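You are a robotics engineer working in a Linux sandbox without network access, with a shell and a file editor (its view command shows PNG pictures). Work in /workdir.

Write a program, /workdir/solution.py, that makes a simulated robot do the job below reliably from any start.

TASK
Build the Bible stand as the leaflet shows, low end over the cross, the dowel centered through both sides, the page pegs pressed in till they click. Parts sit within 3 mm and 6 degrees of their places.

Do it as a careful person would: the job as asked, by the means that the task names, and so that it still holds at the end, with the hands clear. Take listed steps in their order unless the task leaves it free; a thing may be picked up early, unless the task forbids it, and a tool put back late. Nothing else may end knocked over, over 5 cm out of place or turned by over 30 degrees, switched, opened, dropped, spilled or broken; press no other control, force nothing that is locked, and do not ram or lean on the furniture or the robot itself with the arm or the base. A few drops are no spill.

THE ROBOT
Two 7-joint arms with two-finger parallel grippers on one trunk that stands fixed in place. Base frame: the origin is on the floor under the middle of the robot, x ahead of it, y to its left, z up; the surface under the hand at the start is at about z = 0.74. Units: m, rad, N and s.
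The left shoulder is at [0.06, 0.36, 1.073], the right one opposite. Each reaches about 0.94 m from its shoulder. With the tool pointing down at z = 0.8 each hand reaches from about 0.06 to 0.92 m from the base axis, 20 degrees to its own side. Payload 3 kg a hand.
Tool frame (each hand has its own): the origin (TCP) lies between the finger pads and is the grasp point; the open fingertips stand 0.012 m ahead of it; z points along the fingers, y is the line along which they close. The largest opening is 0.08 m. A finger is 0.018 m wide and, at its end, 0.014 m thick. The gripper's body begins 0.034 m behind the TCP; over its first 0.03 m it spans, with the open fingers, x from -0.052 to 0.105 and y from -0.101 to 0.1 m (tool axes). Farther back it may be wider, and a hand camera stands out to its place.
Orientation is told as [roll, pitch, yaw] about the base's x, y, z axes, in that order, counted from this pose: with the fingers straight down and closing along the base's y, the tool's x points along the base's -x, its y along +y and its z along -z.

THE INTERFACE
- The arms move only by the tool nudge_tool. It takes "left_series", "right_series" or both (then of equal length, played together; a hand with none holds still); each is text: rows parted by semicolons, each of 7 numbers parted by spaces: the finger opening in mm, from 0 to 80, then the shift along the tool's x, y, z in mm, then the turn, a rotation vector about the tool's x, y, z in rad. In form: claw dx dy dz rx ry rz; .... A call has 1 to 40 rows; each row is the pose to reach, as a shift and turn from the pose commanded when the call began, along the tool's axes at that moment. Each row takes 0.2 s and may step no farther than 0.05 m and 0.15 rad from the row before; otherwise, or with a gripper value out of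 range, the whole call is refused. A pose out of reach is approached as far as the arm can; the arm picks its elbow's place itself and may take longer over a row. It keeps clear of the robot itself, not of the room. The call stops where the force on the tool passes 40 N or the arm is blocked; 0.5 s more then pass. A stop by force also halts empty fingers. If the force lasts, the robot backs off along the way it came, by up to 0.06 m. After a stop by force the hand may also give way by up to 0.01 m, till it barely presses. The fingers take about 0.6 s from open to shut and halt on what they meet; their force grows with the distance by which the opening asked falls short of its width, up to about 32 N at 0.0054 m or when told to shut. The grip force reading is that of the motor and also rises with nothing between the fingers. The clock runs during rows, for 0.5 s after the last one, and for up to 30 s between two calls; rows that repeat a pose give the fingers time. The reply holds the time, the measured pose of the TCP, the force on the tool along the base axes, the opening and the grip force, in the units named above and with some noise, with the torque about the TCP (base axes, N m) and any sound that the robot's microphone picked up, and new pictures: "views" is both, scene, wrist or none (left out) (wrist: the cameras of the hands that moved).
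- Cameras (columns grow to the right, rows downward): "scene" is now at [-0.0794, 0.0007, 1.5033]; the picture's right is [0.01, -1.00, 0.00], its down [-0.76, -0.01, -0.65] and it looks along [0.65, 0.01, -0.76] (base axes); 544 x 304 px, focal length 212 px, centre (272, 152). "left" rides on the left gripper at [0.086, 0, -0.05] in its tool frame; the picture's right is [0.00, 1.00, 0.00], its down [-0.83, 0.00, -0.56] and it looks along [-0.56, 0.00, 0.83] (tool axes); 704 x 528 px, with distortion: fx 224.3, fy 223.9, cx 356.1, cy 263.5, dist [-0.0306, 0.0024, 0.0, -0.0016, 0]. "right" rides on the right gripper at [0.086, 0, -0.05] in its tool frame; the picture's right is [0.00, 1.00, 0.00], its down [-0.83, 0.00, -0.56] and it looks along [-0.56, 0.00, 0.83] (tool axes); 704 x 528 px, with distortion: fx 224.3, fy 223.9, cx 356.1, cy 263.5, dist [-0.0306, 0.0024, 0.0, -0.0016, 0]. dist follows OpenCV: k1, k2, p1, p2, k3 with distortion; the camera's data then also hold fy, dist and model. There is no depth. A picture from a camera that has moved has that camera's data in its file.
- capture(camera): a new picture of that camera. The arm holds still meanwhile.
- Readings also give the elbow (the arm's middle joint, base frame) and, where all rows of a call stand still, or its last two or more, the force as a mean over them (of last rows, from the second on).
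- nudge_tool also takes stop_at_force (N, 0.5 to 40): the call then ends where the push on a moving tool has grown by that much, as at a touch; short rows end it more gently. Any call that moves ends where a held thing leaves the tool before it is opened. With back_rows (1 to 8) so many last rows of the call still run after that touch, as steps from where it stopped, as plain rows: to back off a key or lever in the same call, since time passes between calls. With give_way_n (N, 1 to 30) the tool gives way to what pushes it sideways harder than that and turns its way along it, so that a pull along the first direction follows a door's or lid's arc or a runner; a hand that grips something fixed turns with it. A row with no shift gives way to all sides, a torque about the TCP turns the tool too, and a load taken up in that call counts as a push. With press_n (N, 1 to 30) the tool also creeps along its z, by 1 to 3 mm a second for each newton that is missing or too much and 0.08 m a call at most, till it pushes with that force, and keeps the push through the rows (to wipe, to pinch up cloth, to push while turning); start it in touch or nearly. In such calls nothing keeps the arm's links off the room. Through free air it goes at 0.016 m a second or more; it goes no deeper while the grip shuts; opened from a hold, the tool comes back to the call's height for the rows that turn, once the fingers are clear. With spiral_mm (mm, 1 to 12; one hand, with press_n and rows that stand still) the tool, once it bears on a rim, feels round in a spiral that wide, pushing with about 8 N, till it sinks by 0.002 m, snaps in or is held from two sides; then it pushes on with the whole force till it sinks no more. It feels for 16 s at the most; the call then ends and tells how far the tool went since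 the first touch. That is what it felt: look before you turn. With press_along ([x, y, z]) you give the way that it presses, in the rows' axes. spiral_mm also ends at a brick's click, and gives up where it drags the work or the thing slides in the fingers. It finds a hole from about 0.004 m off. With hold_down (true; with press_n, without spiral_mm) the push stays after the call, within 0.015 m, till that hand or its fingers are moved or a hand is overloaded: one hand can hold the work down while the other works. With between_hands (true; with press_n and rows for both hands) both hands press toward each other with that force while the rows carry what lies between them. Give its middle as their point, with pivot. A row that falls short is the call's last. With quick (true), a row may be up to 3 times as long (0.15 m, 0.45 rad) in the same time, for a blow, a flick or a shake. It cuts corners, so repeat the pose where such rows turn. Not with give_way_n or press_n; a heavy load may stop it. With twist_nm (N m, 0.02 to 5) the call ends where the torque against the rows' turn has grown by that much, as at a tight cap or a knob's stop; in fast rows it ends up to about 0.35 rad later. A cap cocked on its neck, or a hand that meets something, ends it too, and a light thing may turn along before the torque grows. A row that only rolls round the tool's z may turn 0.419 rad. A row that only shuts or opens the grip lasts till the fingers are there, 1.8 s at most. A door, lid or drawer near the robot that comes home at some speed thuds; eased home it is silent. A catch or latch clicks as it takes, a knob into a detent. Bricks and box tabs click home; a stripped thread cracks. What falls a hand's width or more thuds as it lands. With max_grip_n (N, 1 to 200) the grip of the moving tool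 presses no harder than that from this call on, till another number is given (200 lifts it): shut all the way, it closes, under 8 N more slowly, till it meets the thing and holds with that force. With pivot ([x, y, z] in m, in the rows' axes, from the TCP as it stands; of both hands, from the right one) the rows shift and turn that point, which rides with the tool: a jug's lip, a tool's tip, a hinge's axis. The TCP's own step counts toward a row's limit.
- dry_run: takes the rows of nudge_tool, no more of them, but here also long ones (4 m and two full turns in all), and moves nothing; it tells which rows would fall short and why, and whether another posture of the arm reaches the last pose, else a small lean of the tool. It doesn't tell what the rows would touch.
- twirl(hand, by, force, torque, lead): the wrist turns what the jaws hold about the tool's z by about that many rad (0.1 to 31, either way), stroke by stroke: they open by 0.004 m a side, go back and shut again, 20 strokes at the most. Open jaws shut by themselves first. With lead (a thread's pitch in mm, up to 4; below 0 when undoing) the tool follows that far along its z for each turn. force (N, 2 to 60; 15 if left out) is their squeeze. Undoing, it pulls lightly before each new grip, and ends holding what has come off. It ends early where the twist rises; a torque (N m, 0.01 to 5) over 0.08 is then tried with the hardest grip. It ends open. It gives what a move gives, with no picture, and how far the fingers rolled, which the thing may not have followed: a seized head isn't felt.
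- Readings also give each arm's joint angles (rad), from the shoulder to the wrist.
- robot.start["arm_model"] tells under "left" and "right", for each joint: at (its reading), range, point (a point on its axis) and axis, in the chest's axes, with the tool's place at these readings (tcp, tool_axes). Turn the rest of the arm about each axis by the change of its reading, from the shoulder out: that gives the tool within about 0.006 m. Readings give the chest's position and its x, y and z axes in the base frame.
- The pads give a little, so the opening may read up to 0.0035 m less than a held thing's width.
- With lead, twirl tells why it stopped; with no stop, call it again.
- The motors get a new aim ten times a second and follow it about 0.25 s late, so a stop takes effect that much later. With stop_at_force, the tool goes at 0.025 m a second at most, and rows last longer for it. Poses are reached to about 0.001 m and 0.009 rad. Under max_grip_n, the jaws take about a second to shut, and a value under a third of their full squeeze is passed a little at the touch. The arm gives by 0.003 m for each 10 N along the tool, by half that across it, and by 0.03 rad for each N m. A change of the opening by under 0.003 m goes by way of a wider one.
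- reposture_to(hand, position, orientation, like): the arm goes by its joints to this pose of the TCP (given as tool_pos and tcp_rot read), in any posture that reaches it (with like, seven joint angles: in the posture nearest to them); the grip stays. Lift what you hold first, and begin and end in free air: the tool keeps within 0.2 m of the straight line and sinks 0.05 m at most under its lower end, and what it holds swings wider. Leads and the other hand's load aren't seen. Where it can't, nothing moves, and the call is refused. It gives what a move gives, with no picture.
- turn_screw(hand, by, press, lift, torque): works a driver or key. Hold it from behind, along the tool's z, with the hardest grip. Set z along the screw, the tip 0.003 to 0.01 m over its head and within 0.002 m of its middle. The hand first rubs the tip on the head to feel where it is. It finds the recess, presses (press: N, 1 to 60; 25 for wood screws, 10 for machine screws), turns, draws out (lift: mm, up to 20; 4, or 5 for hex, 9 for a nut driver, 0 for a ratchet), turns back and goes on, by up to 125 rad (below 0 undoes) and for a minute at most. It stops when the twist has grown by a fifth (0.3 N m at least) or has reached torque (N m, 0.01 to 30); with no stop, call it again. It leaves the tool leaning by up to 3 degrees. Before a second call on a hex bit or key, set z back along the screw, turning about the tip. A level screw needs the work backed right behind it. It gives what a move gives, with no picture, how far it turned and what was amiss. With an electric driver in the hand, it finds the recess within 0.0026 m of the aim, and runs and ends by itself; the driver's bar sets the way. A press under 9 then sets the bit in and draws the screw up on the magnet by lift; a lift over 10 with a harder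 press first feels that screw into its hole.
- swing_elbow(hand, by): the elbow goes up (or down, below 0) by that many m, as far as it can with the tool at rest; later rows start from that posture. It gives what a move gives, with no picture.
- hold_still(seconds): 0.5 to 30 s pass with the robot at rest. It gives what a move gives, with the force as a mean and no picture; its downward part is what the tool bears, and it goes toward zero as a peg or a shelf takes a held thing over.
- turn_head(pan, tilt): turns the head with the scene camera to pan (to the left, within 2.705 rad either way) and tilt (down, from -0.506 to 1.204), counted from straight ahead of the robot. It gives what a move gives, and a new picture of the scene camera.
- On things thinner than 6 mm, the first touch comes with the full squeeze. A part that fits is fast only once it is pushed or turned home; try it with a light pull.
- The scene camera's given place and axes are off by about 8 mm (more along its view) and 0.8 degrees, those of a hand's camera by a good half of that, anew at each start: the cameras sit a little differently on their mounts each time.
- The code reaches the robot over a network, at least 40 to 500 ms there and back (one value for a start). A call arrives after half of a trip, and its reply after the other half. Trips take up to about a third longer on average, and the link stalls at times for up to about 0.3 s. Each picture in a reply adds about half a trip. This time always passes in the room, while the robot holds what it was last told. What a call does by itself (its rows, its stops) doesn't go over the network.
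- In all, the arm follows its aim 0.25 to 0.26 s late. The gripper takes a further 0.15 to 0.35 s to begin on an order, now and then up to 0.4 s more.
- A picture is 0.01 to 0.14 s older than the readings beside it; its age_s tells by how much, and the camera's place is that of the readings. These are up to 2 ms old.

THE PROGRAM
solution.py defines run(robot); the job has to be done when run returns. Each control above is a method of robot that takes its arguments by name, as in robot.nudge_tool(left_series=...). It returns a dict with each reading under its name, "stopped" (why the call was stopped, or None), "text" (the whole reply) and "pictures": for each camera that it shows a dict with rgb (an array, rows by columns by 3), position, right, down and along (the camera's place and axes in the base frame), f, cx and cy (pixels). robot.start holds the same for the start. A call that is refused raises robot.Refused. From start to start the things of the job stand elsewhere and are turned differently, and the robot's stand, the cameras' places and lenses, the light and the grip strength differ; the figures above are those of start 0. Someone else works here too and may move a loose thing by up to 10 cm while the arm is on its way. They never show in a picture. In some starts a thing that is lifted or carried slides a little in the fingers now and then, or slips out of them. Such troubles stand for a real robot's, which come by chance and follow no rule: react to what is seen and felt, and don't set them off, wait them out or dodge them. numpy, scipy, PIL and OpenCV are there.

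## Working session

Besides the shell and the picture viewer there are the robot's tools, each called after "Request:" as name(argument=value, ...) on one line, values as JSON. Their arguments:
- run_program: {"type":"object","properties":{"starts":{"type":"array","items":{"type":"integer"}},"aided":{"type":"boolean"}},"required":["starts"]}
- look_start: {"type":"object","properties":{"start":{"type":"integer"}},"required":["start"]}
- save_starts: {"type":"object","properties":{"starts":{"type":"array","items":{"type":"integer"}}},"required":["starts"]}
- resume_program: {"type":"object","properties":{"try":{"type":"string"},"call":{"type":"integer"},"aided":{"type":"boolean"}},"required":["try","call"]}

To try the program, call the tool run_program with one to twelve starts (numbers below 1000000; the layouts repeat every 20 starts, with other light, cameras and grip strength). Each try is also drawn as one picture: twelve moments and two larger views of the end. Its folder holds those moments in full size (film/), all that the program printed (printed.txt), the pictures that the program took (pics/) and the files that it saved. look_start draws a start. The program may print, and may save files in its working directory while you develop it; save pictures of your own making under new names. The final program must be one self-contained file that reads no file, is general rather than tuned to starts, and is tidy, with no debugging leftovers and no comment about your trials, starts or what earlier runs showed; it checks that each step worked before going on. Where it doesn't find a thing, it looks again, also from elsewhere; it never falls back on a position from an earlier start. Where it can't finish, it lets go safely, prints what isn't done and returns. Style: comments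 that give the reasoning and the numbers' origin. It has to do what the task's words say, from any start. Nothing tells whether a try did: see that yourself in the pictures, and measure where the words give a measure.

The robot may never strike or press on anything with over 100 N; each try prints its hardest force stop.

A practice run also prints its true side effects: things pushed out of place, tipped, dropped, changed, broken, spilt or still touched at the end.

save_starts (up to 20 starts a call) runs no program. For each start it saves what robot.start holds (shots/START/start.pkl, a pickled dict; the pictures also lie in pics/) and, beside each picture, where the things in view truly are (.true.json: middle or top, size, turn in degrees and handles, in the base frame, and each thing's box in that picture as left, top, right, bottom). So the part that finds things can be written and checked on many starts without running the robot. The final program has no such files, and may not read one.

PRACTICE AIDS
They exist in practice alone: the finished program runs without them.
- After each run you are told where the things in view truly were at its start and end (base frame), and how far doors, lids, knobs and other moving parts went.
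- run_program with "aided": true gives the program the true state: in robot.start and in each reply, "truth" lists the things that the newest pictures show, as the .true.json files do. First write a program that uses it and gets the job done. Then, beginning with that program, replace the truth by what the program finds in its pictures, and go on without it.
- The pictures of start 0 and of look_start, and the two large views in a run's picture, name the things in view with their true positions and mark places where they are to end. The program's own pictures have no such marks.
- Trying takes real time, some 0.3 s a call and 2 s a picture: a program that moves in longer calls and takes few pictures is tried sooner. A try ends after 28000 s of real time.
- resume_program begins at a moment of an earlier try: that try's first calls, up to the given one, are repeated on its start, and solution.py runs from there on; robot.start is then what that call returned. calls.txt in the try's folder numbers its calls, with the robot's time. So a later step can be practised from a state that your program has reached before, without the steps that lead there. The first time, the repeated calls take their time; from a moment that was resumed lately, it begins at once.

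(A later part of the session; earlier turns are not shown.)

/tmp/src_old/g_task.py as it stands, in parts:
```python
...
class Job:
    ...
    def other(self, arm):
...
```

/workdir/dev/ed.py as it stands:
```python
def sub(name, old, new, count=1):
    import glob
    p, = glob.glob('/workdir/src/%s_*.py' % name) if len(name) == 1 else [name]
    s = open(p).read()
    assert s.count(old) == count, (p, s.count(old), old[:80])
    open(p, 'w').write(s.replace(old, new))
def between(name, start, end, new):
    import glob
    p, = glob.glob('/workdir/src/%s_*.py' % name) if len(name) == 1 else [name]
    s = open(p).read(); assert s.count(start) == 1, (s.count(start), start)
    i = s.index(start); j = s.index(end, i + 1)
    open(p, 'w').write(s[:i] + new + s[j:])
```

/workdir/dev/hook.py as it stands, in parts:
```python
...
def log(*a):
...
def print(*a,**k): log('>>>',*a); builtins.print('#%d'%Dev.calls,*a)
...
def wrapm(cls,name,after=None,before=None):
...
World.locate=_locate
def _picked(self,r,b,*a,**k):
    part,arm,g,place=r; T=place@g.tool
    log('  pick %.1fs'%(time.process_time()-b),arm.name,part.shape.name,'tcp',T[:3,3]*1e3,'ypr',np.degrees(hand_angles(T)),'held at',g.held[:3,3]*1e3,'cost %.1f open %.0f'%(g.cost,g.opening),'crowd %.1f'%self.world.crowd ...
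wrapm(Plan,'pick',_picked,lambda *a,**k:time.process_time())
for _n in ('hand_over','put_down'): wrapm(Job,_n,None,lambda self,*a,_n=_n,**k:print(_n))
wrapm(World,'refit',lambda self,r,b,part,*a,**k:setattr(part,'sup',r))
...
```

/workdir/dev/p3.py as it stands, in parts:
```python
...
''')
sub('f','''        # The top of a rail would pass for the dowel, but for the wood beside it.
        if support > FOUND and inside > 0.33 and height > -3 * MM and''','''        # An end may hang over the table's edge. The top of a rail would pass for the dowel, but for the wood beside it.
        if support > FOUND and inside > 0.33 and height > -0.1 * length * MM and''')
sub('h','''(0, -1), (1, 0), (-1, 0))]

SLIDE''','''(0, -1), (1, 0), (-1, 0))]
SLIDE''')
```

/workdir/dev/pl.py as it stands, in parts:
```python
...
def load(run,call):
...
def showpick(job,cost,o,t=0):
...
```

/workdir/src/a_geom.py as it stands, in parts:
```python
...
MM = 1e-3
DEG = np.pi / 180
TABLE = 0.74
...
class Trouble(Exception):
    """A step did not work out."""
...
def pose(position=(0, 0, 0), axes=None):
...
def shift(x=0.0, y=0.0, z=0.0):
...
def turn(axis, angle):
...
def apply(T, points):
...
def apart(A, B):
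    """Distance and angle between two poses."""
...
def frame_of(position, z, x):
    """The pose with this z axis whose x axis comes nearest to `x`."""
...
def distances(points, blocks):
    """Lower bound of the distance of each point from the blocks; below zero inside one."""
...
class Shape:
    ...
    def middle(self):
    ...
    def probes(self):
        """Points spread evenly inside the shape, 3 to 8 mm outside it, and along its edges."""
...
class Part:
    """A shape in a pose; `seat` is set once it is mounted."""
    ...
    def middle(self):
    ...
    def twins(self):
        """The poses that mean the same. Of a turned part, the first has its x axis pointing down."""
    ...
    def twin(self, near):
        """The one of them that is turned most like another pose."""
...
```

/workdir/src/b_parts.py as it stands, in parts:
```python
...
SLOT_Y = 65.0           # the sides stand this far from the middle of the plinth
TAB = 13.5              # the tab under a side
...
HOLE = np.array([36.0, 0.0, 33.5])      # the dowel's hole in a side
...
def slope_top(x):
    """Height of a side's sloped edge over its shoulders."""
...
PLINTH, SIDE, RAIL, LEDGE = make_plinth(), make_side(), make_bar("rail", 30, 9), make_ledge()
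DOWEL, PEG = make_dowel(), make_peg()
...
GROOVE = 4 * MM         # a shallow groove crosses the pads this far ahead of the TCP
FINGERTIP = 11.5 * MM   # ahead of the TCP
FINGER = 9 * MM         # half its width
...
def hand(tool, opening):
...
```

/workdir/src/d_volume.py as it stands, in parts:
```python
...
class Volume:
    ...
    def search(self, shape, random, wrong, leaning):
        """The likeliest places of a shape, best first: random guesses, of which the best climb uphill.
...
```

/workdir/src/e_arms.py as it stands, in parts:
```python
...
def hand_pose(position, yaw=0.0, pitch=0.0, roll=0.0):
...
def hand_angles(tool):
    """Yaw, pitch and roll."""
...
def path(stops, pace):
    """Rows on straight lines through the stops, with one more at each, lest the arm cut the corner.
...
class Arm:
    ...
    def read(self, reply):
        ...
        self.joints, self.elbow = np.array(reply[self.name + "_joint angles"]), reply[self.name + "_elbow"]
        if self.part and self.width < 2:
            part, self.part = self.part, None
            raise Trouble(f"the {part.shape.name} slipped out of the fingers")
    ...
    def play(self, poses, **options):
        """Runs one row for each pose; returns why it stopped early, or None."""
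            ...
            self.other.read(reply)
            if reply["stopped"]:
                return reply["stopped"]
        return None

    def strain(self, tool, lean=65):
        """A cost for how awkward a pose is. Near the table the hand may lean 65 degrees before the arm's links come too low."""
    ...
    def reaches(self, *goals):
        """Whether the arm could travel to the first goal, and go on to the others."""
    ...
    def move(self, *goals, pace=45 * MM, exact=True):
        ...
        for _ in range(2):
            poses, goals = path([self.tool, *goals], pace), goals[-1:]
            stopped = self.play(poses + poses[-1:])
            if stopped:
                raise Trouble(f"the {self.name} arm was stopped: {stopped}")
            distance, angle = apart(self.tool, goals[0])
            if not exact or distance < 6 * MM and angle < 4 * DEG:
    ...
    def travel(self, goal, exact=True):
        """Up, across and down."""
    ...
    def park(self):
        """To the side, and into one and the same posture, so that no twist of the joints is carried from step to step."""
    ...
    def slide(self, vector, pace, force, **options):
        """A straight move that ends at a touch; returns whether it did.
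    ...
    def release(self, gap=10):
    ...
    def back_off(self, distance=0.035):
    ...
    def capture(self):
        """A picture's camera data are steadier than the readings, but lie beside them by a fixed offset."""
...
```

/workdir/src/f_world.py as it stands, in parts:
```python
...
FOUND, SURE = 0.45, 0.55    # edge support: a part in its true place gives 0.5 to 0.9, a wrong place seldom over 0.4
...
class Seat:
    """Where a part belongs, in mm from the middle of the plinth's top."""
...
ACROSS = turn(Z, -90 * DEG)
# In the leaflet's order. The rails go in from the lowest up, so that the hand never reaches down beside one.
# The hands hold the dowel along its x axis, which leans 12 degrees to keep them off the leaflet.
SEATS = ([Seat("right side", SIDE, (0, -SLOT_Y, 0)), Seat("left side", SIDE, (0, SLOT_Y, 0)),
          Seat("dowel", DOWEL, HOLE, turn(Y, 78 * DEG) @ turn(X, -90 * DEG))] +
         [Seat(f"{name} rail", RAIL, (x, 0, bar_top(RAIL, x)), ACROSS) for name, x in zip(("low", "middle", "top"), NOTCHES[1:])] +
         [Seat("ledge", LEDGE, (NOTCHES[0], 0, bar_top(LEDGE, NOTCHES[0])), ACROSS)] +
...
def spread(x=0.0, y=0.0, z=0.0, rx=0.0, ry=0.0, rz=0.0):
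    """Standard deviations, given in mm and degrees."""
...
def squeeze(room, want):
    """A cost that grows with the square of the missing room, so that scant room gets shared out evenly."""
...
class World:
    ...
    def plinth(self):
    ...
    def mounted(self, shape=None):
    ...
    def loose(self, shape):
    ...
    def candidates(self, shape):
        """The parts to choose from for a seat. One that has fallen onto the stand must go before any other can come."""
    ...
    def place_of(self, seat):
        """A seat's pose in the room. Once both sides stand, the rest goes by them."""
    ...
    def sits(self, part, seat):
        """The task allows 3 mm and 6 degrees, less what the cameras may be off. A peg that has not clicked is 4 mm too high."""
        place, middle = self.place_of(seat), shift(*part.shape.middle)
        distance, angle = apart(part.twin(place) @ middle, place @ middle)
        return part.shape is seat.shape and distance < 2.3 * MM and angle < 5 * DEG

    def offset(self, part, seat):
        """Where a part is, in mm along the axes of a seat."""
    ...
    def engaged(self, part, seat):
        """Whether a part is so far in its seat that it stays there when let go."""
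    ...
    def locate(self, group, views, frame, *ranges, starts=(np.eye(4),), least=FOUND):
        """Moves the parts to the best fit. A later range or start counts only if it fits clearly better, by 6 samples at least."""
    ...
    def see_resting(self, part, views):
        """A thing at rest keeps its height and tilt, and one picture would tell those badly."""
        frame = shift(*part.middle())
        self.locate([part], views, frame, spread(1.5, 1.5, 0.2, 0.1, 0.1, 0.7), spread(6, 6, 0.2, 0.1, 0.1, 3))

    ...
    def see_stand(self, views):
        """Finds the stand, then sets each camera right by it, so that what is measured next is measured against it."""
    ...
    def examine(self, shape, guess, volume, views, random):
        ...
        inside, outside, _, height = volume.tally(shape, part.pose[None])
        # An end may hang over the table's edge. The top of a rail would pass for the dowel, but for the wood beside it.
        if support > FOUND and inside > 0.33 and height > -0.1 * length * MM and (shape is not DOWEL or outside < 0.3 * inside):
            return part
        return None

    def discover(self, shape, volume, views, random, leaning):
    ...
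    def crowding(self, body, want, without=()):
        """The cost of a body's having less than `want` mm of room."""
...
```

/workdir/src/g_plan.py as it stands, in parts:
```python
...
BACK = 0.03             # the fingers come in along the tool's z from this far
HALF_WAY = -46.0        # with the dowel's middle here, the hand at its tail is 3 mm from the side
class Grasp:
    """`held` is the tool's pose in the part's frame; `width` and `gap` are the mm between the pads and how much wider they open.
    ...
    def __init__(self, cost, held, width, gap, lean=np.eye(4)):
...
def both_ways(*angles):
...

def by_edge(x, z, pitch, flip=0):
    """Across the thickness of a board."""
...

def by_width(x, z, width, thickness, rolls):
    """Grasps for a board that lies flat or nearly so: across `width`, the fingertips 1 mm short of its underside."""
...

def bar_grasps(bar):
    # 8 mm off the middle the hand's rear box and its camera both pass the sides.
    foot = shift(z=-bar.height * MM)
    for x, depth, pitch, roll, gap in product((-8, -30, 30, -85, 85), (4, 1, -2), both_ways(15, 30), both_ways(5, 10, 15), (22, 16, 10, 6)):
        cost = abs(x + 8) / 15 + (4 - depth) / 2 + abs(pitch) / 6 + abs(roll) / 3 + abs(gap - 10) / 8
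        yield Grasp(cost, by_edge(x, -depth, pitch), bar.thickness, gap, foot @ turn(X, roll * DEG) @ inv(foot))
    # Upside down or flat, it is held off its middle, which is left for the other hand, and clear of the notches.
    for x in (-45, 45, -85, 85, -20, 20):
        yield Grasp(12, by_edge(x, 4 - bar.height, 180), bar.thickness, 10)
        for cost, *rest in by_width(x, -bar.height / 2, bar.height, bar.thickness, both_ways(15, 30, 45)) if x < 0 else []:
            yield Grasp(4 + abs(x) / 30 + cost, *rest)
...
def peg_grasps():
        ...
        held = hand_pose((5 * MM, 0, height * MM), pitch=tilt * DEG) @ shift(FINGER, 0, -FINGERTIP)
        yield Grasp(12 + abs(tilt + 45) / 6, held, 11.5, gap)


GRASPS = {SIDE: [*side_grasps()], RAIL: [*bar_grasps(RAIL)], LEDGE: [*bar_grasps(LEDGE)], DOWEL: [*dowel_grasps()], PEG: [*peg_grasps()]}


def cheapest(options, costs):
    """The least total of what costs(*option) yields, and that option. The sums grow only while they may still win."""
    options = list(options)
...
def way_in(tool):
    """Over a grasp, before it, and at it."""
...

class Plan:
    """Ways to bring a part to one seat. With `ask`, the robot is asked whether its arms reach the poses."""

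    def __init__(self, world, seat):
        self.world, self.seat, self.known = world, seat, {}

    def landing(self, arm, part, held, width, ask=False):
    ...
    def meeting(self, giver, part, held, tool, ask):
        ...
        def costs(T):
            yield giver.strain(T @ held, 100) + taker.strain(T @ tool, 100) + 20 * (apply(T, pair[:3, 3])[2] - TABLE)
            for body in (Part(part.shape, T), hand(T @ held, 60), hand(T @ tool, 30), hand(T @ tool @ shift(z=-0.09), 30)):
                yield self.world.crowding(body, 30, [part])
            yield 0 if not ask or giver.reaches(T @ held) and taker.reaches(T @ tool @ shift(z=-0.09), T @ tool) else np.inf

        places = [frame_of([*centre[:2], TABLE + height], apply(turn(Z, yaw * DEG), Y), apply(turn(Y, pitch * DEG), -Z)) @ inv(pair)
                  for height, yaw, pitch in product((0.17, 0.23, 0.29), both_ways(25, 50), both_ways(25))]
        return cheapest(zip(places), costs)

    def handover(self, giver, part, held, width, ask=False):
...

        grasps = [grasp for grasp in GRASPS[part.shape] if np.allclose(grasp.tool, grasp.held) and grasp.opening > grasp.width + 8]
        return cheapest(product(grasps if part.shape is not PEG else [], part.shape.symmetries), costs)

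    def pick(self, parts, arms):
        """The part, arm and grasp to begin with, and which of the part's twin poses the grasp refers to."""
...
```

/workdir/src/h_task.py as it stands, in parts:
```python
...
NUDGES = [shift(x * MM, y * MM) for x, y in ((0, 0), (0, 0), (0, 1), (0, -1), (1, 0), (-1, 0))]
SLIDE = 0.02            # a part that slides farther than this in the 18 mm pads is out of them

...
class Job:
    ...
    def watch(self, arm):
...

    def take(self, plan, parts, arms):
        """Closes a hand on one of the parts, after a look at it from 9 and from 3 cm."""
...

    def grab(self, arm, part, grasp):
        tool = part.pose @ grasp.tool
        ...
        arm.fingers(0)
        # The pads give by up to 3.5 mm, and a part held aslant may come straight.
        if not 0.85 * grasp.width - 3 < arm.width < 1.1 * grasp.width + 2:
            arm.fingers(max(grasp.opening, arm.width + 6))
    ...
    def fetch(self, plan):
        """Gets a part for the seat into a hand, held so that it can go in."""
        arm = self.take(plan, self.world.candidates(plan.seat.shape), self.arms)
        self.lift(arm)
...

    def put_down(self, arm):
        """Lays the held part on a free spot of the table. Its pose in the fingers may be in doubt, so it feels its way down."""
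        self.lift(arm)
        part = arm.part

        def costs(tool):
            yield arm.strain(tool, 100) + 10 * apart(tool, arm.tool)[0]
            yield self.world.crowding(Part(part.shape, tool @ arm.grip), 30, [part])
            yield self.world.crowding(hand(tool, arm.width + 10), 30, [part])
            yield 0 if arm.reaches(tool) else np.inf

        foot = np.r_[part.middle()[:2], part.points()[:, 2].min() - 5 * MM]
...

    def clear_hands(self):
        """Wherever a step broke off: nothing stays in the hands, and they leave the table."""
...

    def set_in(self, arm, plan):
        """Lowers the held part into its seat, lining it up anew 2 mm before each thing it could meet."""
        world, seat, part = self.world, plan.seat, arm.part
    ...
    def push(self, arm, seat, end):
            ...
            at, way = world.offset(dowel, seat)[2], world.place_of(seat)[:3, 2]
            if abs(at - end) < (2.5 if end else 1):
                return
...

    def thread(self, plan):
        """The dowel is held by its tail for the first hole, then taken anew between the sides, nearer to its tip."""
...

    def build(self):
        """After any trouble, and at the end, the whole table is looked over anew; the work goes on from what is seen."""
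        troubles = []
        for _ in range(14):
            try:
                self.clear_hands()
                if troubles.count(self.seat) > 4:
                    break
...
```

```bash
cd /workdir/dev; cat > e.py <<'E'
from ed import *
# ---- arms
sub('e','''        if self.part and self.width < 2:
''','''        if self.part and (self.width < 2 or f"({self.name} hand): the held thing left" in reply["text"]):
''')
sub('e','''            if reply["stopped"]:
                return reply["stopped"]
''','''            if reply["stopped"]:
                return reply["stopped"]
''')
sub('e','''            poses, goals = path([self.tool, *goals], pace), goals[-1:]
            stopped = self.play(poses + poses[-1:])
            if stopped:
                raise Trouble(f"the {self.name} arm was stopped: {stopped}")
''','''            poses = path([self.tool, *goals], pace)
            stopped = self.play(poses + poses[-1:])
            if stopped and "the held thing left" in stopped:     # late word of a loss already felt
                continue
            if stopped:
                raise Trouble(f"the {self.name} arm was stopped: {stopped}")
            goals = goals[-1:]
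''')
# ---- world
sub('f','''SEATS = ([Seat("right side", SIDE, (0, -SLOT_Y, 0)), Seat("left side", SIDE, (0, SLOT_Y, 0)),
          Seat("dowel", DOWEL, HOLE, turn(Y, 78 * DEG) @ turn(X, -90 * DEG))] +
''','''DOWEL_SEAT = Seat("dowel", DOWEL, HOLE, turn(Y, 78 * DEG) @ turn(X, -90 * DEG))
SEATS = ([Seat("left side", SIDE, (0, SLOT_Y, 0)), Seat("right side", SIDE, (0, -SLOT_Y, 0)), DOWEL_SEAT] +
''')
sub('f','''# In the leaflet's order. The rails go in from the lowest up, so that the hand never reaches down beside one.
# The hands hold the dowel along its x axis, which leans 12 degrees to keep them off the leaflet.
DOWEL_SEAT = Seat("dowel", DOWEL, HOLE, turn(Y, 78 * DEG) @ turn(X, -90 * DEG))
''','''# The hands hold the dowel along its x axis, which leans 12 degrees to keep them off the leaflet.
DOWEL_SEAT = Seat("dowel", DOWEL, HOLE, turn(Y, 78 * DEG) @ turn(X, -90 * DEG))
# In the leaflet's order. The far side goes in first and the rails from the lowest up, so that nothing is in the next one's way.
''')
sub('f','''        """The task allows 3 mm and 6 degrees, less what the cameras may be off. A peg that has not clicked is 4 mm too high."""''',
'''        """The task allows 3 mm and 6 degrees, less the cameras' 0.3 mm. A peg that has not clicked is 4 mm too high."""''')
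sub('f','distance < 2.3 * MM and angle < 5 * DEG','distance < 2.7 * MM and angle < 5 * DEG')
sub('f','''        self.locate([part], views, frame, spread(1.5, 1.5, 0.2, 0.1, 0.1, 0.7), spread(6, 6, 0.2, 0.1, 0.1, 3))''',
'''        self.locate([part], views, frame, spread(1.5, 1.5, 0.2, 0.1, 0.1, 0.7), spread(6, 6, 0.2, 0.1, 0.1, 3), least=0.8 * FOUND)''')
sub('f','''        # An end may hang over the table's edge. The top of a rail would pass for the dowel, but for the wood beside it.
        if support > FOUND and inside > 0.33 and height > -0.1 * length * MM and (shape is not DOWEL or outside < 0.3 * inside):
            return part
        return None
''','''        # The top of a rail would pass for the dowel, but for the wood beside it.
        if shape is DOWEL and outside > 0.3 * inside and not (self.plinth and self.engaged(part, DOWEL_SEAT)):
            return None
        # An end may hang over the table's edge.
        return part if support > FOUND and inside > 0.33 and height > -0.1 * length * MM else None
''')
# ---- plan
between('g','def by_width(','def bar_grasps','''def by_tips(depth, yaw, pitch):
    """From above, with the fingertips' lower corners at the origin and `depth` mm under it. Angles are in degrees."""
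    lowest = depth * MM - 4 * MM * abs(np.sin(pitch * DEG))
    return hand_pose(-lowest * Z, yaw * DEG, pitch * DEG) @ shift((FINGER - 4 * MM) * np.sign(pitch), 0, -FINGERTIP)


def by_width(x, z, width, thickness, rolls):
    """Across a board that lies flat or nearly so: to 1 mm short of its underside, but each pad covers 5 mm at least."""
    for face, yaw, pitch, roll in product((-90, 90), (0, 180), both_ways(15, 30), rolls):
        sin, cos = abs(np.sin(roll * DEG)), np.cos(roll * DEG)
        depth = max(thickness / 2 - 1, (width * sin - thickness * cos) / 2 + 5)
        held = shift(x * MM, 0, z * MM) @ turn(X, (face + roll) * DEG) @ by_tips(depth, yaw, pitch)
        for gap in (16, 8):
            yield abs(pitch) / 4 + abs(roll) / 2, held, width * cos + thickness * sin, gap


def side_grasps():
    # On a tooth of the sloped edge: best square to the slope and over the centre of weight, at x = 8.
    for x, depth, pitch, gap in product((8, 39, -38), (19, 9), (-31, -15, 0, -45), (9, 6)):
        yield Grasp(abs(x - 8) / 12 + (19 - depth) / 4 + abs(pitch + 31) / 8, by_edge(x, slope_top(x) - depth, pitch), 9, gap)
    # A side that leans on something may have any edge on top, and the closing fingers may have to tip it.
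    edges = ([(x, slope_top(x), -31) for x in (-70, -38, 1, 39, 69)] + [(75, z, 90) for z in (12, 45, 80, 112)] +
             [(-75, 18, -90), (-62, 0, 180), (-30, -TAB, 180), (30, -TAB, 180), (62, 0, 180)])
    for (x, z, pitch), extra, flip, depth, lean in product(edges, both_ways(20, 40), (0, 1), (6, -3), both_ways(12, 24)):
        held = by_edge(x, z, pitch + extra, flip) @ shift(z=depth * MM)
        yield Grasp(9 + abs(extra) / 10 + (6 - depth) / 3 + abs(lean) / 2, held, 9, 9 + abs(lean) / 2, held @ turn(X, lean * DEG) @ inv(held))
    # Only the low end fits between the fingers: one pad on the shoulder, one on the tip of the first tooth.
    for cost, *rest in by_width(-65, 21, 42, 9, both_ways(15)):
        yield Grasp(8 + cost, *rest)


''')
sub('g','''        yield Grasp(12, by_edge(x, 4 - bar.height, 180), bar.thickness, 10)
''','''        for pitch in both_ways(25):
            yield Grasp(12 + abs(pitch) / 6, by_edge(x, 4 - bar.height, 180 + pitch), bar.thickness, 10)
''')
sub('g','''        yield Grasp(12 + abs(tilt + 45) / 6, held, 11.5, gap)
''','''        yield Grasp(12 + abs(tilt + 45) / 6, held, 11.5, gap)
    # Where that has no room, any hold will do to lay it elsewhere: across, aslant (it then comes straight) or by its ends.
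    for yaw, slant, pitch in product((0, 90, 180, 270), both_ways(22), both_ways(15, 30)):
        height, width = (7.5, 35) if yaw % 180 else (12, 11.5)
        held = shift(z=height * MM) @ turn(Y, -90 * DEG) @ by_tips(5, yaw, pitch)
        yield Grasp(12 + abs(slant) / 4 + width / 6, held, width, 12 + abs(slant) / 3, turn(X, slant * DEG) if False else
                    shift(z=height * MM) @ turn(X, slant * DEG) @ shift(z=-height * MM))
''')
sub('g','''turn(X, slant * DEG) if False else
                    shift(z=height * MM) @ turn(X, slant * DEG) @ shift(z=-height * MM))''','''tipped(height * MM * Z, X, slant))''')
sub('g','''def by_edge(''','''def tipped(point, axis, degrees):
    return shift(*point) @ turn(axis, degrees * DEG) @ shift(*-point)


def by_edge(''')
sub('g','''    foot = shift(z=-bar.height * MM)
''','')
sub('g','''foot @ turn(X, roll * DEG) @ inv(foot))''','''tipped(-bar.height * MM * Z, X, roll))''')
sub('g','''held @ turn(X, lean * DEG) @ inv(held))''','''tipped(held[:3, 3], held[:3, 0], lean))''')
sub('g','''            for body in (Part(part.shape, T), hand(T @ held, 60), hand(T @ tool, 30), hand(T @ tool @ shift(z=-0.09), 30)):
                yield self.world.crowding(body, 30, [part])
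            yield 0 if not ask or giver.reaches(T @ held) and taker.reaches(T @ tool @ shift(z=-0.09), T @ tool) else np.inf

        places = [frame_of([*centre[:2], TABLE + height], apply(turn(Z, yaw * DEG), Y), apply(turn(Y, pitch * DEG), -Z)) @ inv(pair)
                  for height, yaw, pitch in product((0.17, 0.23, 0.29), both_ways(25, 50), both_ways(25))]
        return cheapest(zip(places), costs)
''','''            if ask:
                for body in (Part(part.shape, T), hand(T @ held, 60), hand(T @ tool, 30), hand(T @ tool @ shift(z=-0.09), 30)):
                    yield self.world.crowding(body, 30, [part])
                yield 0 if giver.reaches(T @ held) and taker.reaches(T @ tool @ shift(z=-0.09), T @ tool) else np.inf

        return cheapest(zip(shift(*centre[:2], TABLE + height) @ axes @ inv(pair)
                            for height in (0.17, 0.23, 0.29)[:3 if ask else 1] for axes in MEETINGS), costs)
''')
sub('g','''class Plan:''','''MEETINGS = [frame_of((0, 0, 0), apply(turn(Z, yaw * DEG), Y), apply(turn(Y, pitch * DEG), -Z))
            for yaw, pitch in product(both_ways(25, 50), both_ways(25))]


class Plan:''')
sub('g','''        grasps = [grasp for grasp in GRASPS[part.shape] if np.allclose(grasp.tool, grasp.held) and grasp.opening > grasp.width + 8]
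        return cheapest(product(grasps if part.shape is not PEG else [], part.shape.symmetries), costs)
''','''        return cheapest(product(IN_THE_AIR[part.shape], part.shape.symmetries), costs)
''')
sub('g','''PEG: [*peg_grasps()]}
''','''PEG: [*peg_grasps()]}
# The plain ones serve to take a part from the other hand. A peg is too small for two hands.
IN_THE_AIR = {shape: [grasp for grasp in grasps if grasp.cost < 8 and np.allclose(grasp.tool, grasp.held) and
                      grasp.opening > grasp.width + 8 and shape is not PEG] for shape, grasps in GRASPS.items()}
''')
s=open('/workdir/src/g_plan.py').read(); s=s[:s.index('    def pick(self')]
s+='''    def pick(self, parts, ask=True):
        """The cost of the best way to begin: a part, an arm, a grasp, and which of the part's twin poses that refers to."""
        world = self.world
        away = {part: np.linalg.norm((part.middle() - world.plinth.middle())[:2]) for part in parts}

        def costs(part, arm, grasp, place):
            # The nearer a part lies to the stand, the more it is in the way, and the harder to get at later.
            yield grasp.cost + 400 * (away[part] - min(away.values())) + arm.strain(place @ grasp.tool)
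            way = way_in(place @ grasp.tool)
            # A part that is still there was not got by the grasps that were tried on it.
            yield 10 * sum(np.less(apart(way[-1], tool), (15 * MM, 12 * DEG)).all() for tool in world.tried)
            yield 2.5 * squeeze(part.gap(hand(way[-1], grasp.opening)) / MM, 4)
            for tool, weight in zip(way[::-1], (2.5, 0.5, 0.5)):
                yield weight * world.crowding(hand(tool, grasp.opening), 4, [part])
            landing = self.remembered(self.landing, arm, part, grasp)
            yield min(landing, 25)
            if landing > 25:
                # A change of hands, or failing that, a change of place on the table.
                yield min(self.remembered(self.handover, arm, part, grasp), landing - 25, 40)
            # The robot counts a pose as reached from 5 mm off.
            yield 0 if not ask or arm.reaches(*way, way[-1] @ shift(z=6 * MM)) else np.inf

        return cheapest([(part, arm, grasp, place) for part in parts for place in part.twins()
                         for arm in self.arms for grasp in GRASPS[part.shape]], costs)

    def prospect(self, part, motion):
        """The cost of taking a part if it had been moved like this."""
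        place, part.pose = part.pose, motion @ part.pose
        cost = self.pick([part], ask=False)[0]
        part.pose = place
        return cost

    def laying(self, arm):
        """The tool's pose to lay its part down in: for each way of turning it the roomiest spot, then the best to take it from."""
        world, part = self.world, arm.part
        foot = shift(*part.middle()[:2], part.points()[:, 2].min() + 1 * MM)

        def costs(motion):
            tool = shift(z=5 * MM) @ motion @ arm.tool
            yield arm.strain(tool, 100) + 20 * apart(tool, arm.tool)[0]
            yield world.crowding(Part(part.shape, tool @ arm.grip), 50, [part])
            yield world.crowding(hand(tool, arm.width + 10), 20, [part])
            yield 0 if arm.reaches(tool) else np.inf

        best = [cheapest(zip(shift(*spot) @ turn(Z, yaw * DEG) @ inv(foot) for spot in world.spots), costs) for yaw in range(-180, 180, 40)]
        best = [(cost + min(self.prospect(part, option[0]), 100), option[0] @ arm.tool) for cost, option in best if option]
        return min(best, key=lambda each: each[0], default=(0, None))[1]

    def drawing(self, part):
        """The cost of drawing a flat board to a roomier spot and taking it there; the arm, its pose on the board, and the way."""
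        world, inside = self.world, part.shape.probes[0]
        up = part.pose[:3, 1] * np.sign(part.pose[2, 1])
        if part.shape.turned or up[2] < np.cos(40 * DEG):
            return np.inf, None
        ways = [way for way in (world.spots - part.middle()) * [1, 1, 0] if 0.03 < np.linalg.norm(way) < 0.13]

        @cache
        def passage(i):
            # Raised by 12 mm, it is clear of what it lies on.
            return sum(5 * world.crowding(Part(part.shape, shift(*share * ways[i] + 12 * MM * Z) @ part.pose), 10, [part]) for share in (0.3, 0.65, 1))

        @cache
        def prospect(i):
            return self.prospect(part, shift(*ways[i]))

        def costs(arm, tool, i):
            # Drawn by a point off its centre of weight, it would swing round.
            yield arm.strain(tool) + 100 * np.linalg.norm(ways[i]) + 300 * np.linalg.norm(tool[:3, 3] - apply(part.pose, inside.mean(0)))
            yield passage(i)
            yield prospect(i)
            for step in (0.06 * Z, 0 * Z, ways[i] / 2, ways[i]):
                yield world.crowding(hand(shift(*step + 2 * MM * Z) @ tool, 0), 8, [part])
            yield 0 if arm.reaches(tool, shift(*ways[i] - 0.02 * Z) @ tool) else np.inf

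        points = [apply(part.pose, inside.mean(0) + x * MM * X) + up * inside[:, 1].max() for x in both_ways(40)]
        tools = [shift(*point) @ by_tips(0, yaw, pitch) for point, yaw, pitch in product(points, both_ways(45, 90, 135), both_ways(20))]
        cost, option = cheapest(product(self.arms, tools, range(len(ways))), costs)
        return cost, option and (*option[:2], ways[option[2]])
'''
open('/workdir/src/g_plan.py','w').write(s)
sub('g','''    def __init__(self, world, seat):
        self.world, self.seat, self.known = world, seat, {}
''','''    def __init__(self, world, arms, seat):
        self.world, self.arms, self.seat, self.known = world, arms, seat, {}
''')
E
python3 e.py; sed -n 1,100p ../src/g_plan.py
```

```text
# --------------------------------------------------------------------------
# Choosing how to hold a part. Costs are counted like mm of missing room.
# --------------------------------------------------------------------------

BACK = 0.03             # the fingers come in along the tool's z from this far
HALF_WAY = -46.0        # with the dowel's middle here, the hand at its tail is 3 mm from the side


class Grasp:
    """`held` is the tool's pose in the part's frame; `width` and `gap` are the mm between the pads and how much wider they open.

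    `lean` tips the hand against the part; the closing fingers then tip the part too.
    """

    def __init__(self, cost, held, width, gap, lean=np.eye(4)):
        self.cost, self.held, self.tool = cost, held, lean @ held
        self.width, self.opening = width, width + gap


def both_ways(*angles):
    return [0] + [sign * angle for angle in angles for sign in (-1, 1)]


def tipped(point, axis, degrees):
    return shift(*point) @ turn(axis, degrees * DEG) @ shift(*-point)


def by_edge(x, z, pitch, flip=0):
    """Across the thickness of a board."""
    return hand_pose((x * MM, 0, z * MM), pitch=pitch * DEG) @ turn(Z, flip * np.pi)


def by_tips(depth, yaw, pitch):
    """From above, with the fingertips' lower corners at the origin and `depth` mm under it. Angles are in degrees."""
    lowest = depth * MM - 4 * MM * abs(np.sin(pitch * DEG))
    return hand_pose(-lowest * Z, yaw * DEG, pitch * DEG) @ shift((FINGER - 4 * MM) * np.sign(pitch), 0, -FINGERTIP)


def by_width(x, z, width, thickness, rolls):
    """Across a board that lies flat or nearly so: to 1 mm short of its underside, but each pad covers 5 mm at least."""
    for face, yaw, pitch, roll in product((-90, 90), (0, 180), both_ways(15, 30), rolls):
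        sin, cos = abs(np.sin(roll * DEG)), np.cos(roll * DEG)
        depth = max(thickness / 2 - 1, (width * sin - thickness * cos) / 2 + 5)
        held = shift(x * MM, 0, z * MM) @ turn(X, (face + roll) * DEG) @ by_tips(depth, yaw, pitch)
        for gap in (16, 8):
            yield abs(pitch) / 4 + abs(roll) / 2, held, width * cos + thickness * sin, gap


def side_grasps():
    # On a tooth of the sloped edge: best square to the slope and over the centre of weight, at x = 8.
    for x, depth, pitch, gap in product((8, 39, -38), (19, 9), (-31, -15, 0, -45), (9, 6)):
        yield Grasp(abs(x - 8) / 12 + (19 - depth) / 4 + abs(pitch + 31) / 8, by_edge(x, slope_top(x) - depth, pitch), 9, gap)
    # A side that leans on something may have any edge on top, and the closing fingers may have to tip it.
    edges = ([(x, slope_top(x), -31) for x in (-70, -38, 1, 39, 69)] + [(75, z, 90) for z in (12, 45, 80, 112)] +
             [(-75, 18, -90), (-62, 0, 180), (-30, -TAB, 180), (30, -TAB, 180), (62, 0, 180)])
    for (x, z, pitch), extra, flip, depth, lean in product(edges, both_ways(20, 40), (0, 1), (6, -3), both_ways(12, 24)):
        held = by_edge(x, z, pitch + extra, flip) @ shift(z=depth * MM)
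        yield Grasp(9 + abs(extra) / 10 + (6 - depth) / 3 + abs(lean) / 2, held, 9, 9 + abs(lean) / 2, tipped(held[:3, 3], held[:3, 0], lean))
    # Only the low end fits between the fingers: one pad on the shoulder, one on the tip of the first tooth.
    for cost, *rest in by_width(-65, 21, 42, 9, both_ways(15)):
        yield Grasp(8 + cost, *rest)


def bar_grasps(bar):
    # 8 mm off the middle the hand's rear box and its camera both pass the sides.
    for x, depth, pitch, roll, gap in product((-8, -30, 30, -85, 85), (4, 1, -2), both_ways(15, 30), both_ways(5, 10, 15), (22, 16, 10, 6)):
        cost = abs(x + 8) / 15 + (4 - depth) / 2 + abs(pitch) / 6 + abs(roll) / 3 + abs(gap - 10) / 8
        yield Grasp(cost, by_edge(x, -depth, pitch), bar.thickness, gap, tipped(-bar.height * MM * Z, X, roll))
    # Upside down or flat, it is held off its middle, which is left for the other hand, and clear of the notches.
    for x in (-45, 45, -85, 85, -20, 20):
        for pitch in both_ways(25):
            yield Grasp(12 + abs(pitch) / 6, by_edge(x, 4 - bar.height, 180 + pitch), bar.thickness, 10)
        for cost, *rest in by_width(x, -bar.height / 2, bar.height, bar.thickness, both_ways(15, 30, 45)) if x < 0 else []:
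            yield Grasp(4 + abs(x) / 30 + cost, *rest)


def dowel_grasps():
    # The fingertips stay 0.7 mm short of its underside, which keeps them off its rest and off the table.
    # Leaning back by 6 degrees, the hand's camera sees the far tip past the hand's body.
    for reach, tilt, gap in product((80, 45, 0, -45, -80), (-6, -16, -26, 4, 14, 24), (12, 7)):
        tips = shift(4.3 * MM - FINGER * abs(np.sin(tilt * DEG))) @ hand_pose(-reach * MM * Z, pitch=(tilt - 90) * DEG)
        yield Grasp((80 - reach) / 20 + abs(tilt + 6) / 2, tips @ shift(z=-FINGERTIP), 10, gap)


def peg_grasps():
    for tilt, height, gap in product(both_ways(15, 30), (16, 20), (16, 8)):
        yield Grasp(abs(tilt) / 4 + (height - 16) / 2, hand_pose(height * MM * Z, pitch=tilt * DEG) @ shift(z=-GROOVE), 11.5, gap)
    # A lying peg is held in the pads' corners: the hand then leans as far one way at the table as the other way at the ledge.
    for (tilt, height), gap in product(((-45, 14), (-36, 13), (-54, 16), (-90, 21)), (16, 8)):
        held = hand_pose((5 * MM, 0, height * MM), pitch=tilt * DEG) @ shift(FINGER, 0, -FINGERTIP)
        yield Grasp(12 + abs(tilt + 45) / 6, held, 11.5, gap)
    # Where that has no room, any hold will do to lay it elsewhere: across, aslant (it then comes straight) or by its ends.
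    for yaw, slant, pitch in product((0, 90, 180, 270), both_ways(22), both_ways(15, 30)):
        height, width = (7.5, 35) if yaw % 180 else (12, 11.5)
        held = shift(z=height * MM) @ turn(Y, -90 * DEG) @ by_tips(5, yaw, pitch)
        yield Grasp(12 + abs(slant) / 4 + width / 6, held, width, 12 + abs(slant) / 3, tipped(height * MM * Z, X, slant))
```

```bash
cd /workdir/dev; cat > e.py <<'E'
from ed import *
between('h','    def take(self, plan, parts, arms):','    def grab(','''    def take(self, plan, parts):
        """Closes a hand on one of the parts, after a look at it from 9 and from 3 cm."""
        name = plan.seat.shape.name
        if not parts:
            raise Trouble(f"no {name} is to be seen")
        for arm in self.arms:
            arm.park()
        for _ in range(3):
            cost, option = plan.pick(parts)
            for part in parts if cost > CRAMPED else []:
                self.draw_out(plan, part, cost)
            if option is None:
                raise Trouble(f"there is no room to take a {name}")
            part, arm, grasp, place = option
            part.pose, arm.opening, parts = place, grasp.opening, [part]
            arm.other.park()
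            arm.travel(way_in(part.pose @ grasp.tool)[0])
            views = [arm.capture()]
            self.world.see_resting(part, views)
            # If it lies elsewhere than was thought, the room for the hand is worked out anew.
            if np.linalg.norm(part.middle() - apply(place, part.shape.middle)) < 2 * MM:
                break
        else:
            raise Trouble(f"the {name} does not lie still")
        self.world.tried.append(part.pose @ grasp.tool)
        if arm.slide((way_in(part.pose @ grasp.tool)[1] - arm.tool)[:3, 3], 5 * MM, 5):
            raise Trouble(f"the hand met something on its way to the {name}")
        self.world.see_resting(part, views + [arm.capture()])
        self.grab(arm, part, grasp)
        return arm

    def draw_out(self, plan, part, limit):
        """Draws a board into the open under the shut fingers, if that is clearly better than taking it where it lies."""
        cost, option = plan.drawing(part)
        if cost + 10 < limit:
            arm, tool, way = option
            arm.other.park()
            arm.opening = 0
            arm.travel(shift(z=0.05) @ tool)
            self.world.see_resting(part, [arm.capture()])
            if arm.slide(-0.06 * Z, 2 * MM, 2):
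                arm.play(path([arm.tool, shift(*way) @ arm.tool], 3.5 * MM), press_n=4, press_along=(-arm.tool[2, :3]).tolist())
            raise Trouble(f"a {part.shape.name} had to be drawn into the open")

''')
sub('h','''        if not 0.85 * grasp.width - 3 < arm.width < 1.1 * grasp.width + 2:''','''        if not 0.85 * grasp.width - 3 < arm.width < 0.4 * grasp.width + 0.6 * grasp.opening:''')
sub('h','''        # The pads give by up to 3.5 mm, and a part held aslant may come straight.''','''        # The pads give by up to 3.5 mm, and a part held aslant may come straight at once or only when lifted.''')
sub('h','''self.take(plan, self.world.candidates(plan.seat.shape), self.arms)''','''self.take(plan, self.world.candidates(plan.seat.shape))''')
between('h','    def put_down(','    def clear_hands','''    def put_down(self, arm):
        """Lays the held part on a free spot of the table. Its pose in the fingers may be in doubt, so it feels its way down."""
        self.lift(arm)
        try:
            self.carry(arm, shift(z=0.05) @ Plan(self.world, self.arms, self.seat).laying(arm))
        finally:
            if arm.part:
                arm.slide(Z * (TABLE - 3 * MM - arm.part.points()[:, 2].min()), 2 * MM, 2)
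                arm.release()

''')
sub('g','''default=(0, None))[1]''','''default=(0, arm.tool))[1]''')
sub('h','''    def set_in(self, arm, plan):
        """Lowers''','''    def lower(self, arm, plan):
        """Lowers''')
between('h','    def thread(self','    def build(','''    def see_dowel(self, dowel):
        """Finds the dowel once it is let go; returns how many mm it lies to the left of its place."""
        world = self.world
        if world.offset(dowel, DOWEL_SEAT)[2] < THROUGH:
            # In one hole only, it sags by 7 degrees.
            views, starts = self.watch(self.right), [turn(Y, angle * DEG) for angle in (0, 7)]
        else:
            # Only its ends tell how far it is in, so each hand takes a close look at one.
            views, starts = [], [np.eye(4)]
            for arm in self.arms:
                arm.other.park()
                arm.travel(hand_pose(apply(world.plinth.pose, np.array([10, 130 * arm.sign, 110]) * MM)), exact=False)
                views.append(arm.capture())
            world.see_stand(views)
        hole = world.place_of(DOWEL_SEAT) @ shift(z=-SLOT_Y * MM)
        world.locate([dowel], views, hole, spread(0.5, 0.5, 3, *[0.3 if len(starts) < 2 else 2] * 2), starts=starts)
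        dowel.pose = dowel.twin(hole)
        return world.offset(dowel, DOWEL_SEAT)[2]

    def thread(self, plan):
        """The dowel is held by its tail for the first hole, then taken anew between the sides, nearer to its tip."""
        world, seat, arm = self.world, plan.seat, self.right
        dowel = next((part for part in world.loose(DOWEL) if world.engaged(part, seat)), None)
        if dowel is None:
            dowel = self.fetch(plan).part
            self.carry(arm, world.place_of(seat) @ shift(z=(-SLOT_Y - 110) * MM) @ inv(arm.grip))
        elif world.offset(dowel, seat)[2] < HALF_WAY - 3:
            self.take(Plan(world, [arm], seat), [dowel])
        if arm.part:
            self.push(arm, seat, HALF_WAY)
        for _ in range(7):
            if arm.part:
                arm.release()
                arm.back_off(BACK)
            at = self.see_dowel(dowel)
            if abs(at) < 1.2:
                return dowel
            # The hand's body and its camera, one on each side of the right side, leave it the stretch from y = -30 to -4.
            step = np.clip(-at, -26, 26)
            grasp = Grasp(0, hand_pose((-17 - step / 2 - at) * MM * Z, pitch=-90 * DEG) @ shift(z=-GROOVE), 10, 12)
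            arm.opening, tool = grasp.opening, dowel.pose @ grasp.held
            if world.crowding(hand(tool, grasp.opening), 1, [dowel, *world.mounted(SIDE)]) > 5:
                raise Trouble("there is no room to move the dowel")
            if apart(arm.tool, tool)[0] > 0.07:
                arm.travel(way_in(tool)[0])
            self.grab(arm, dowel, grasp)
            if at < THROUGH:
                self.push(arm, seat, at + step)
            else:
                arm.slide(world.place_of(seat)[:3, 2] * step * MM, 2 * MM, 5, give_way_n=1)
        raise Trouble("the dowel does not come to the middle")

    def set_in(self, plan):
        """Any part but the dowel goes in from above."""
        world, seat, arm = self.world, plan.seat, self.fetch(plan)
        part = arm.part
        self.lower(arm, plan)
        if seat.shape is PEG:
            self.press(arm, seat)
        arm.release()
        arm.back_off()
        # Its seat leaves it little play but along its way in.
        part.pose = world.place_of(seat)
        views = self.watch(arm)
        part.pose = world.place_of(seat)
        world.locate([part], views, part.pose, spread(0.5, 0.5, 2, 0.5, 0.8, 0.4))
        return part

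    def mount(self, seat):
        """A part counts as mounted once it is seen in its seat with the hands off."""
        self.seat, plan = seat, Plan(self.world, self.arms, seat)
        part = self.thread(plan) if seat.shape is DOWEL else self.set_in(plan)
        if not self.world.sits(part, seat):
            raise Trouble(f"the {seat.name} does not sit")
        part.pose, part.seat = self.world.place_of(seat), seat

''')
sub('h','''        for _ in range(14):
            try:
                self.clear_hands()
                if troubles.count(self.seat) > 4:''','''        for _ in range(24):
            try:
                self.clear_hands()
                if troubles.count(self.seat) > 7:''')
sub('h','''SLIDE = 0.02 ''','''CRAMPED = 60            # a flat board in the open costs about this much to take
THROUGH = -25.0         # with the dowel's middle here, its tip is half way through the second side
SLIDE = 0.02 ''')
sub('h','''            if abs(at - end) < (2.5 if end else 1):''','''            if abs(at - end) < 2.5:''')
sub('/workdir/dev/hook.py','''def _picked(self,r,b,*a,**k):
    part,arm,g,place=r; T=place@g.tool
    log('  pick %.1fs'%(time.process_time()-b),''','''def _picked(self,r,b,*a,**k):
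    if not k.get('ask',True): return
    if r[1] is None: return log('  pick %.1fs none'%(time.process_time()-b))
    part,arm,g,place=r[1]; T=place@g.tool
    log('  pick %.1fs total %.0f'%(time.process_time()-b,r[0]),''')
sub('/workdir/dev/hook.py','''for _n in ('hand_over','put_down')''','''wrapm(Plan,'drawing',lambda self,r,b,*a:log('  drawing %.1fs cost %.0f'%(time.process_time()-b,r[0]),*((r[1][0].name,r[1][1][:3,3]*1e3,np.degrees(hand_angles(r[1][1])),'way',r[1][2]*1e3) if r[1] else ())),lambda *a:time.process_time())
wrapm(Plan,'laying',lambda self,r,b,*a:log('  laying %.1fs'%(time.process_time()-b),r[:3,3]*1e3,np.degrees(hand_angles(r))),lambda *a:time.process_time())
for _n in ('hand_over','put_down')''')
E
python3 e.py; cat > t41.py <<'E'
from pl import *
for run,call,s in (('021_start39',88,'dowel'),('021_start39',273,'top rail'),('021_start22',107,'left side'),('021_start22',154,'left side'),('021_start22',198,'left side'),('021_start26',76,'left side'),('019_start8',77,'left side'),('019_start8',195,'left side'),('021_start39',509,'left peg'),('019_start14',345,'left peg'),('019_start14',395,'left peg')):
    job=load(run,call); plan=Plan(job.world,job.arms,seat(s)); t=time.time(); parts=job.world.candidates(seat(s).shape); print(run,call,s,len(parts))
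    c,o=plan.pick(parts); showpick(job,c,o,time.time()-t)
    if c>60:
        for p in parts:
            t=time.time(); c,o=plan.drawing(p); print('   drawing %.1fs %.1f'%(time.time()-t,c),*((o[0].name,o[1][:3,3]*1e3,np.degrees(hand_angles(o[1])),o[2]*1e3) if o else ()))
E
python3 t41.py
```

```text
021_start39 88 dowel 1
   9.4s cost 66.1 left dowel tcp [396.41 138.44 763.98] ypr [-82.78  -6.2    1.14] held [ -8.08   0.   -81.2 ] g 0.0 w 10 open 22 crowd 0.0 gap 5.9
   drawing 0.0s inf
021_start39 273 top rail 1
   7.8s cost 53.1 left rail tcp [513.7  295.47 776.02] ypr [-1.56 -0.02 14.69] held [-30.   0.   2.] g 11.0 w 9 open 31 crowd 3.7 gap 3.4
021_start22 107 left side 1
   0.5s cost 57.2 right side tcp [ 463.58 -193.92  768.33] ypr [-21.31  14.34  15.23] held [-66.85  -7.1   19.1 ] g 19.2 w 43 open 59 crowd 0.0 gap 6.1
021_start22 154 left side 1
   0.4s cost 65.5 right side tcp [ 469.49 -179.4   769.52] ypr [-28.43  28.8   16.94] held [-63.58  -8.09  18.83] g 23.0 w 43 open 59 crowd 0.0 gap 2.9
   drawing 7.4s 56.5 right [ 547.57 -211.09  777.45] [45. -0.  0.] [-32.69 -52.27  -0.  ]
021_start22 198 left side 1
   none 0.2s
   drawing 4.9s 57.2 right [ 550.46 -204.41  776.16] [45. -0.  0.] [-34.93 -57.74  -0.  ]
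021_start26 76 left side 2
   0.5s cost 22.4 right side tcp [ 646.13 -320.99  874.3 ] ypr [ -2.15 -30.41  11.7 ] held [ 72.09   0.   116.86] g 9.0 w 9 open 18 crowd 1.0 gap 4.5
019_start8 77 left side 1
   0.5s cost 81.5 right side tcp [ 479.51 -140.25  776.82] ypr [-11.33 -30.29  -0.38] held [-66.42 -10.96  21.  ] g 15.5 w 42 open 50 crowd 7.5 gap 1.2
   drawing 4.0s 54.3 right [ 566.01 -138.28  782.11] [45. -0.  0.] [-41.63  -0.75  -0.  ]
019_start8 195 left side 1
   0.5s cost 50.9 right side tcp [ 480.31 -142.02  771.29] ypr [-11.58  -0.22  15.09] held [-65.    -5.23  19.6 ] g 15.5 w 43 open 59 crowd 0.0 gap 4.3
021_start39 509 left peg 1
   0.3s cost 92.1 left peg tcp [480.88 161.09 755.56] ypr [-170.98   31.44    1.09] held [-9.46 -1.42  7.5 ] g 23.3 w 35 open 54 crowd 0.3 gap 7.6
   drawing 0.0s inf
019_start14 345 left peg 1
   0.2s cost 19.2 right peg tcp [315.32 -47.09 755.36] ypr [166.45  44.13  -0.37] held [-9.5   0.   15.77] g 12.0 w 12 open 28 crowd 0.0 gap 8.3
019_start14 395 left peg 1
   0.3s cost 96.0 right peg tcp [402.38  12.43 752.73] ypr [ 8.53  3.3  -0.17] held [-8.44 -0.   13.85] g 13.9 w 12 open 24 crowd 6.7 gap 6.3
   drawing 0.0s inf
```

```bash
cd /workdir/dev; cat > t42.py <<'E'
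from pl import *
job=load('021_start39',88); w=job.world; s=seat('dowel'); plan=Plan(w,job.arms,s); part=w.loose(DOWEL)[0]
g=GRASPS[DOWEL][0]; place=w.place_of(s)
print(plan.landing(job.right,part,g.held,g.width))
way=[place@shift(z=y*MM)@g.held for y in (HALF_WAY,-90,-130,-170)]
for T in way+[way[0]@shift(z=-BACK)]:
    h=hand(T,20); print(T[:3,3],w.crowding(h,3,[part]),[(p.shape.name,round(1e3*float(h.gap(p)),1)) for p in w.parts if h.gap(p)<0.01])
    P=w.clutter; d=distances(apply(inv(T),P),h.shape.blocks); print(P[d<0][:5],d.min())
print(w.plinth.pose)
for r in range(20,40):
  for run in glob.glob('/workdir/runs/021_start%d'%r):
    import re
    m=re.search(r'== dowel  \(call (\d+)',open(run+'/log.txt').read())
    if m:
        job=load(run.split('/')[-1],int(m[1])); w=job.world; plan=Plan(w,job.arms,s); print(r,plan.landing(job.right,w.loose(DOWEL)[0],g.held,g.width)[0])
E
python3 t42.py
```

```text
(np.float64(66.95251381856222), (array([[1., 0., 0., 0.],
       [0., 1., 0., 0.],
       [0., 0., 1., 0.],
       [0., 0., 0., 1.]]),))
[ 0.62 -0.05  0.8 ] 16.650698 [('side', 8.6)]
[[ 0.68 -0.06  0.85]
 [ 0.68 -0.06  0.86]
 [ 0.68 -0.06  0.86]
 [ 0.68 -0.06  0.86]
 [ 0.68 -0.06  0.86]] -0.0176507
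[ 0.62 -0.09  0.8 ] 8.643536 []
[[ 0.68 -0.06  0.93]
 [ 0.68 -0.06  0.94]
 [ 0.68 -0.06  0.94]
 [ 0.7  -0.12  0.89]
 [ 0.7  -0.12  0.9 ]] -0.009643536
[ 0.62 -0.13  0.8 ] 6.0946183 []
[[ 0.7  -0.12  0.86]
 [ 0.7  -0.12  0.86]
 [ 0.7  -0.12  0.86]
 [ 0.7  -0.12  0.87]
 [ 0.7  -0.12  0.87]] -0.007094619
[ 0.62 -0.17  0.8 ] 17.443264 []
[[ 0.67 -0.2   0.92]
 [ 0.67 -0.2   0.92]
 [ 0.67 -0.2   0.93]
 [ 0.67 -0.2   0.93]
 [ 0.67 -0.2   0.93]] -0.018443264
[ 0.61 -0.05  0.83] 16.838873 []
[[ 0.68 -0.06  0.88]
 [ 0.68 -0.06  0.89]
 [ 0.68 -0.06  0.89]
 [ 0.68 -0.06  0.89]
 [ 0.68 -0.06  0.89]] -0.017838873
[[ 1.   -0.01  0.    0.58]
 [ 0.01  1.   -0.    0.08]
 [-0.    0.    1.    0.76]
 [ 0.    0.    0.    1.  ]]
20 4.984581489753803
21 20.05900126188336
23 18.25611871177656
24 2.55613581411942
25 1.1020008722384298
27 8.0028591126219
28 1.1277000803458441
30 27.026167384146273
34 58.826997211746345
39 66.95251381856222
```

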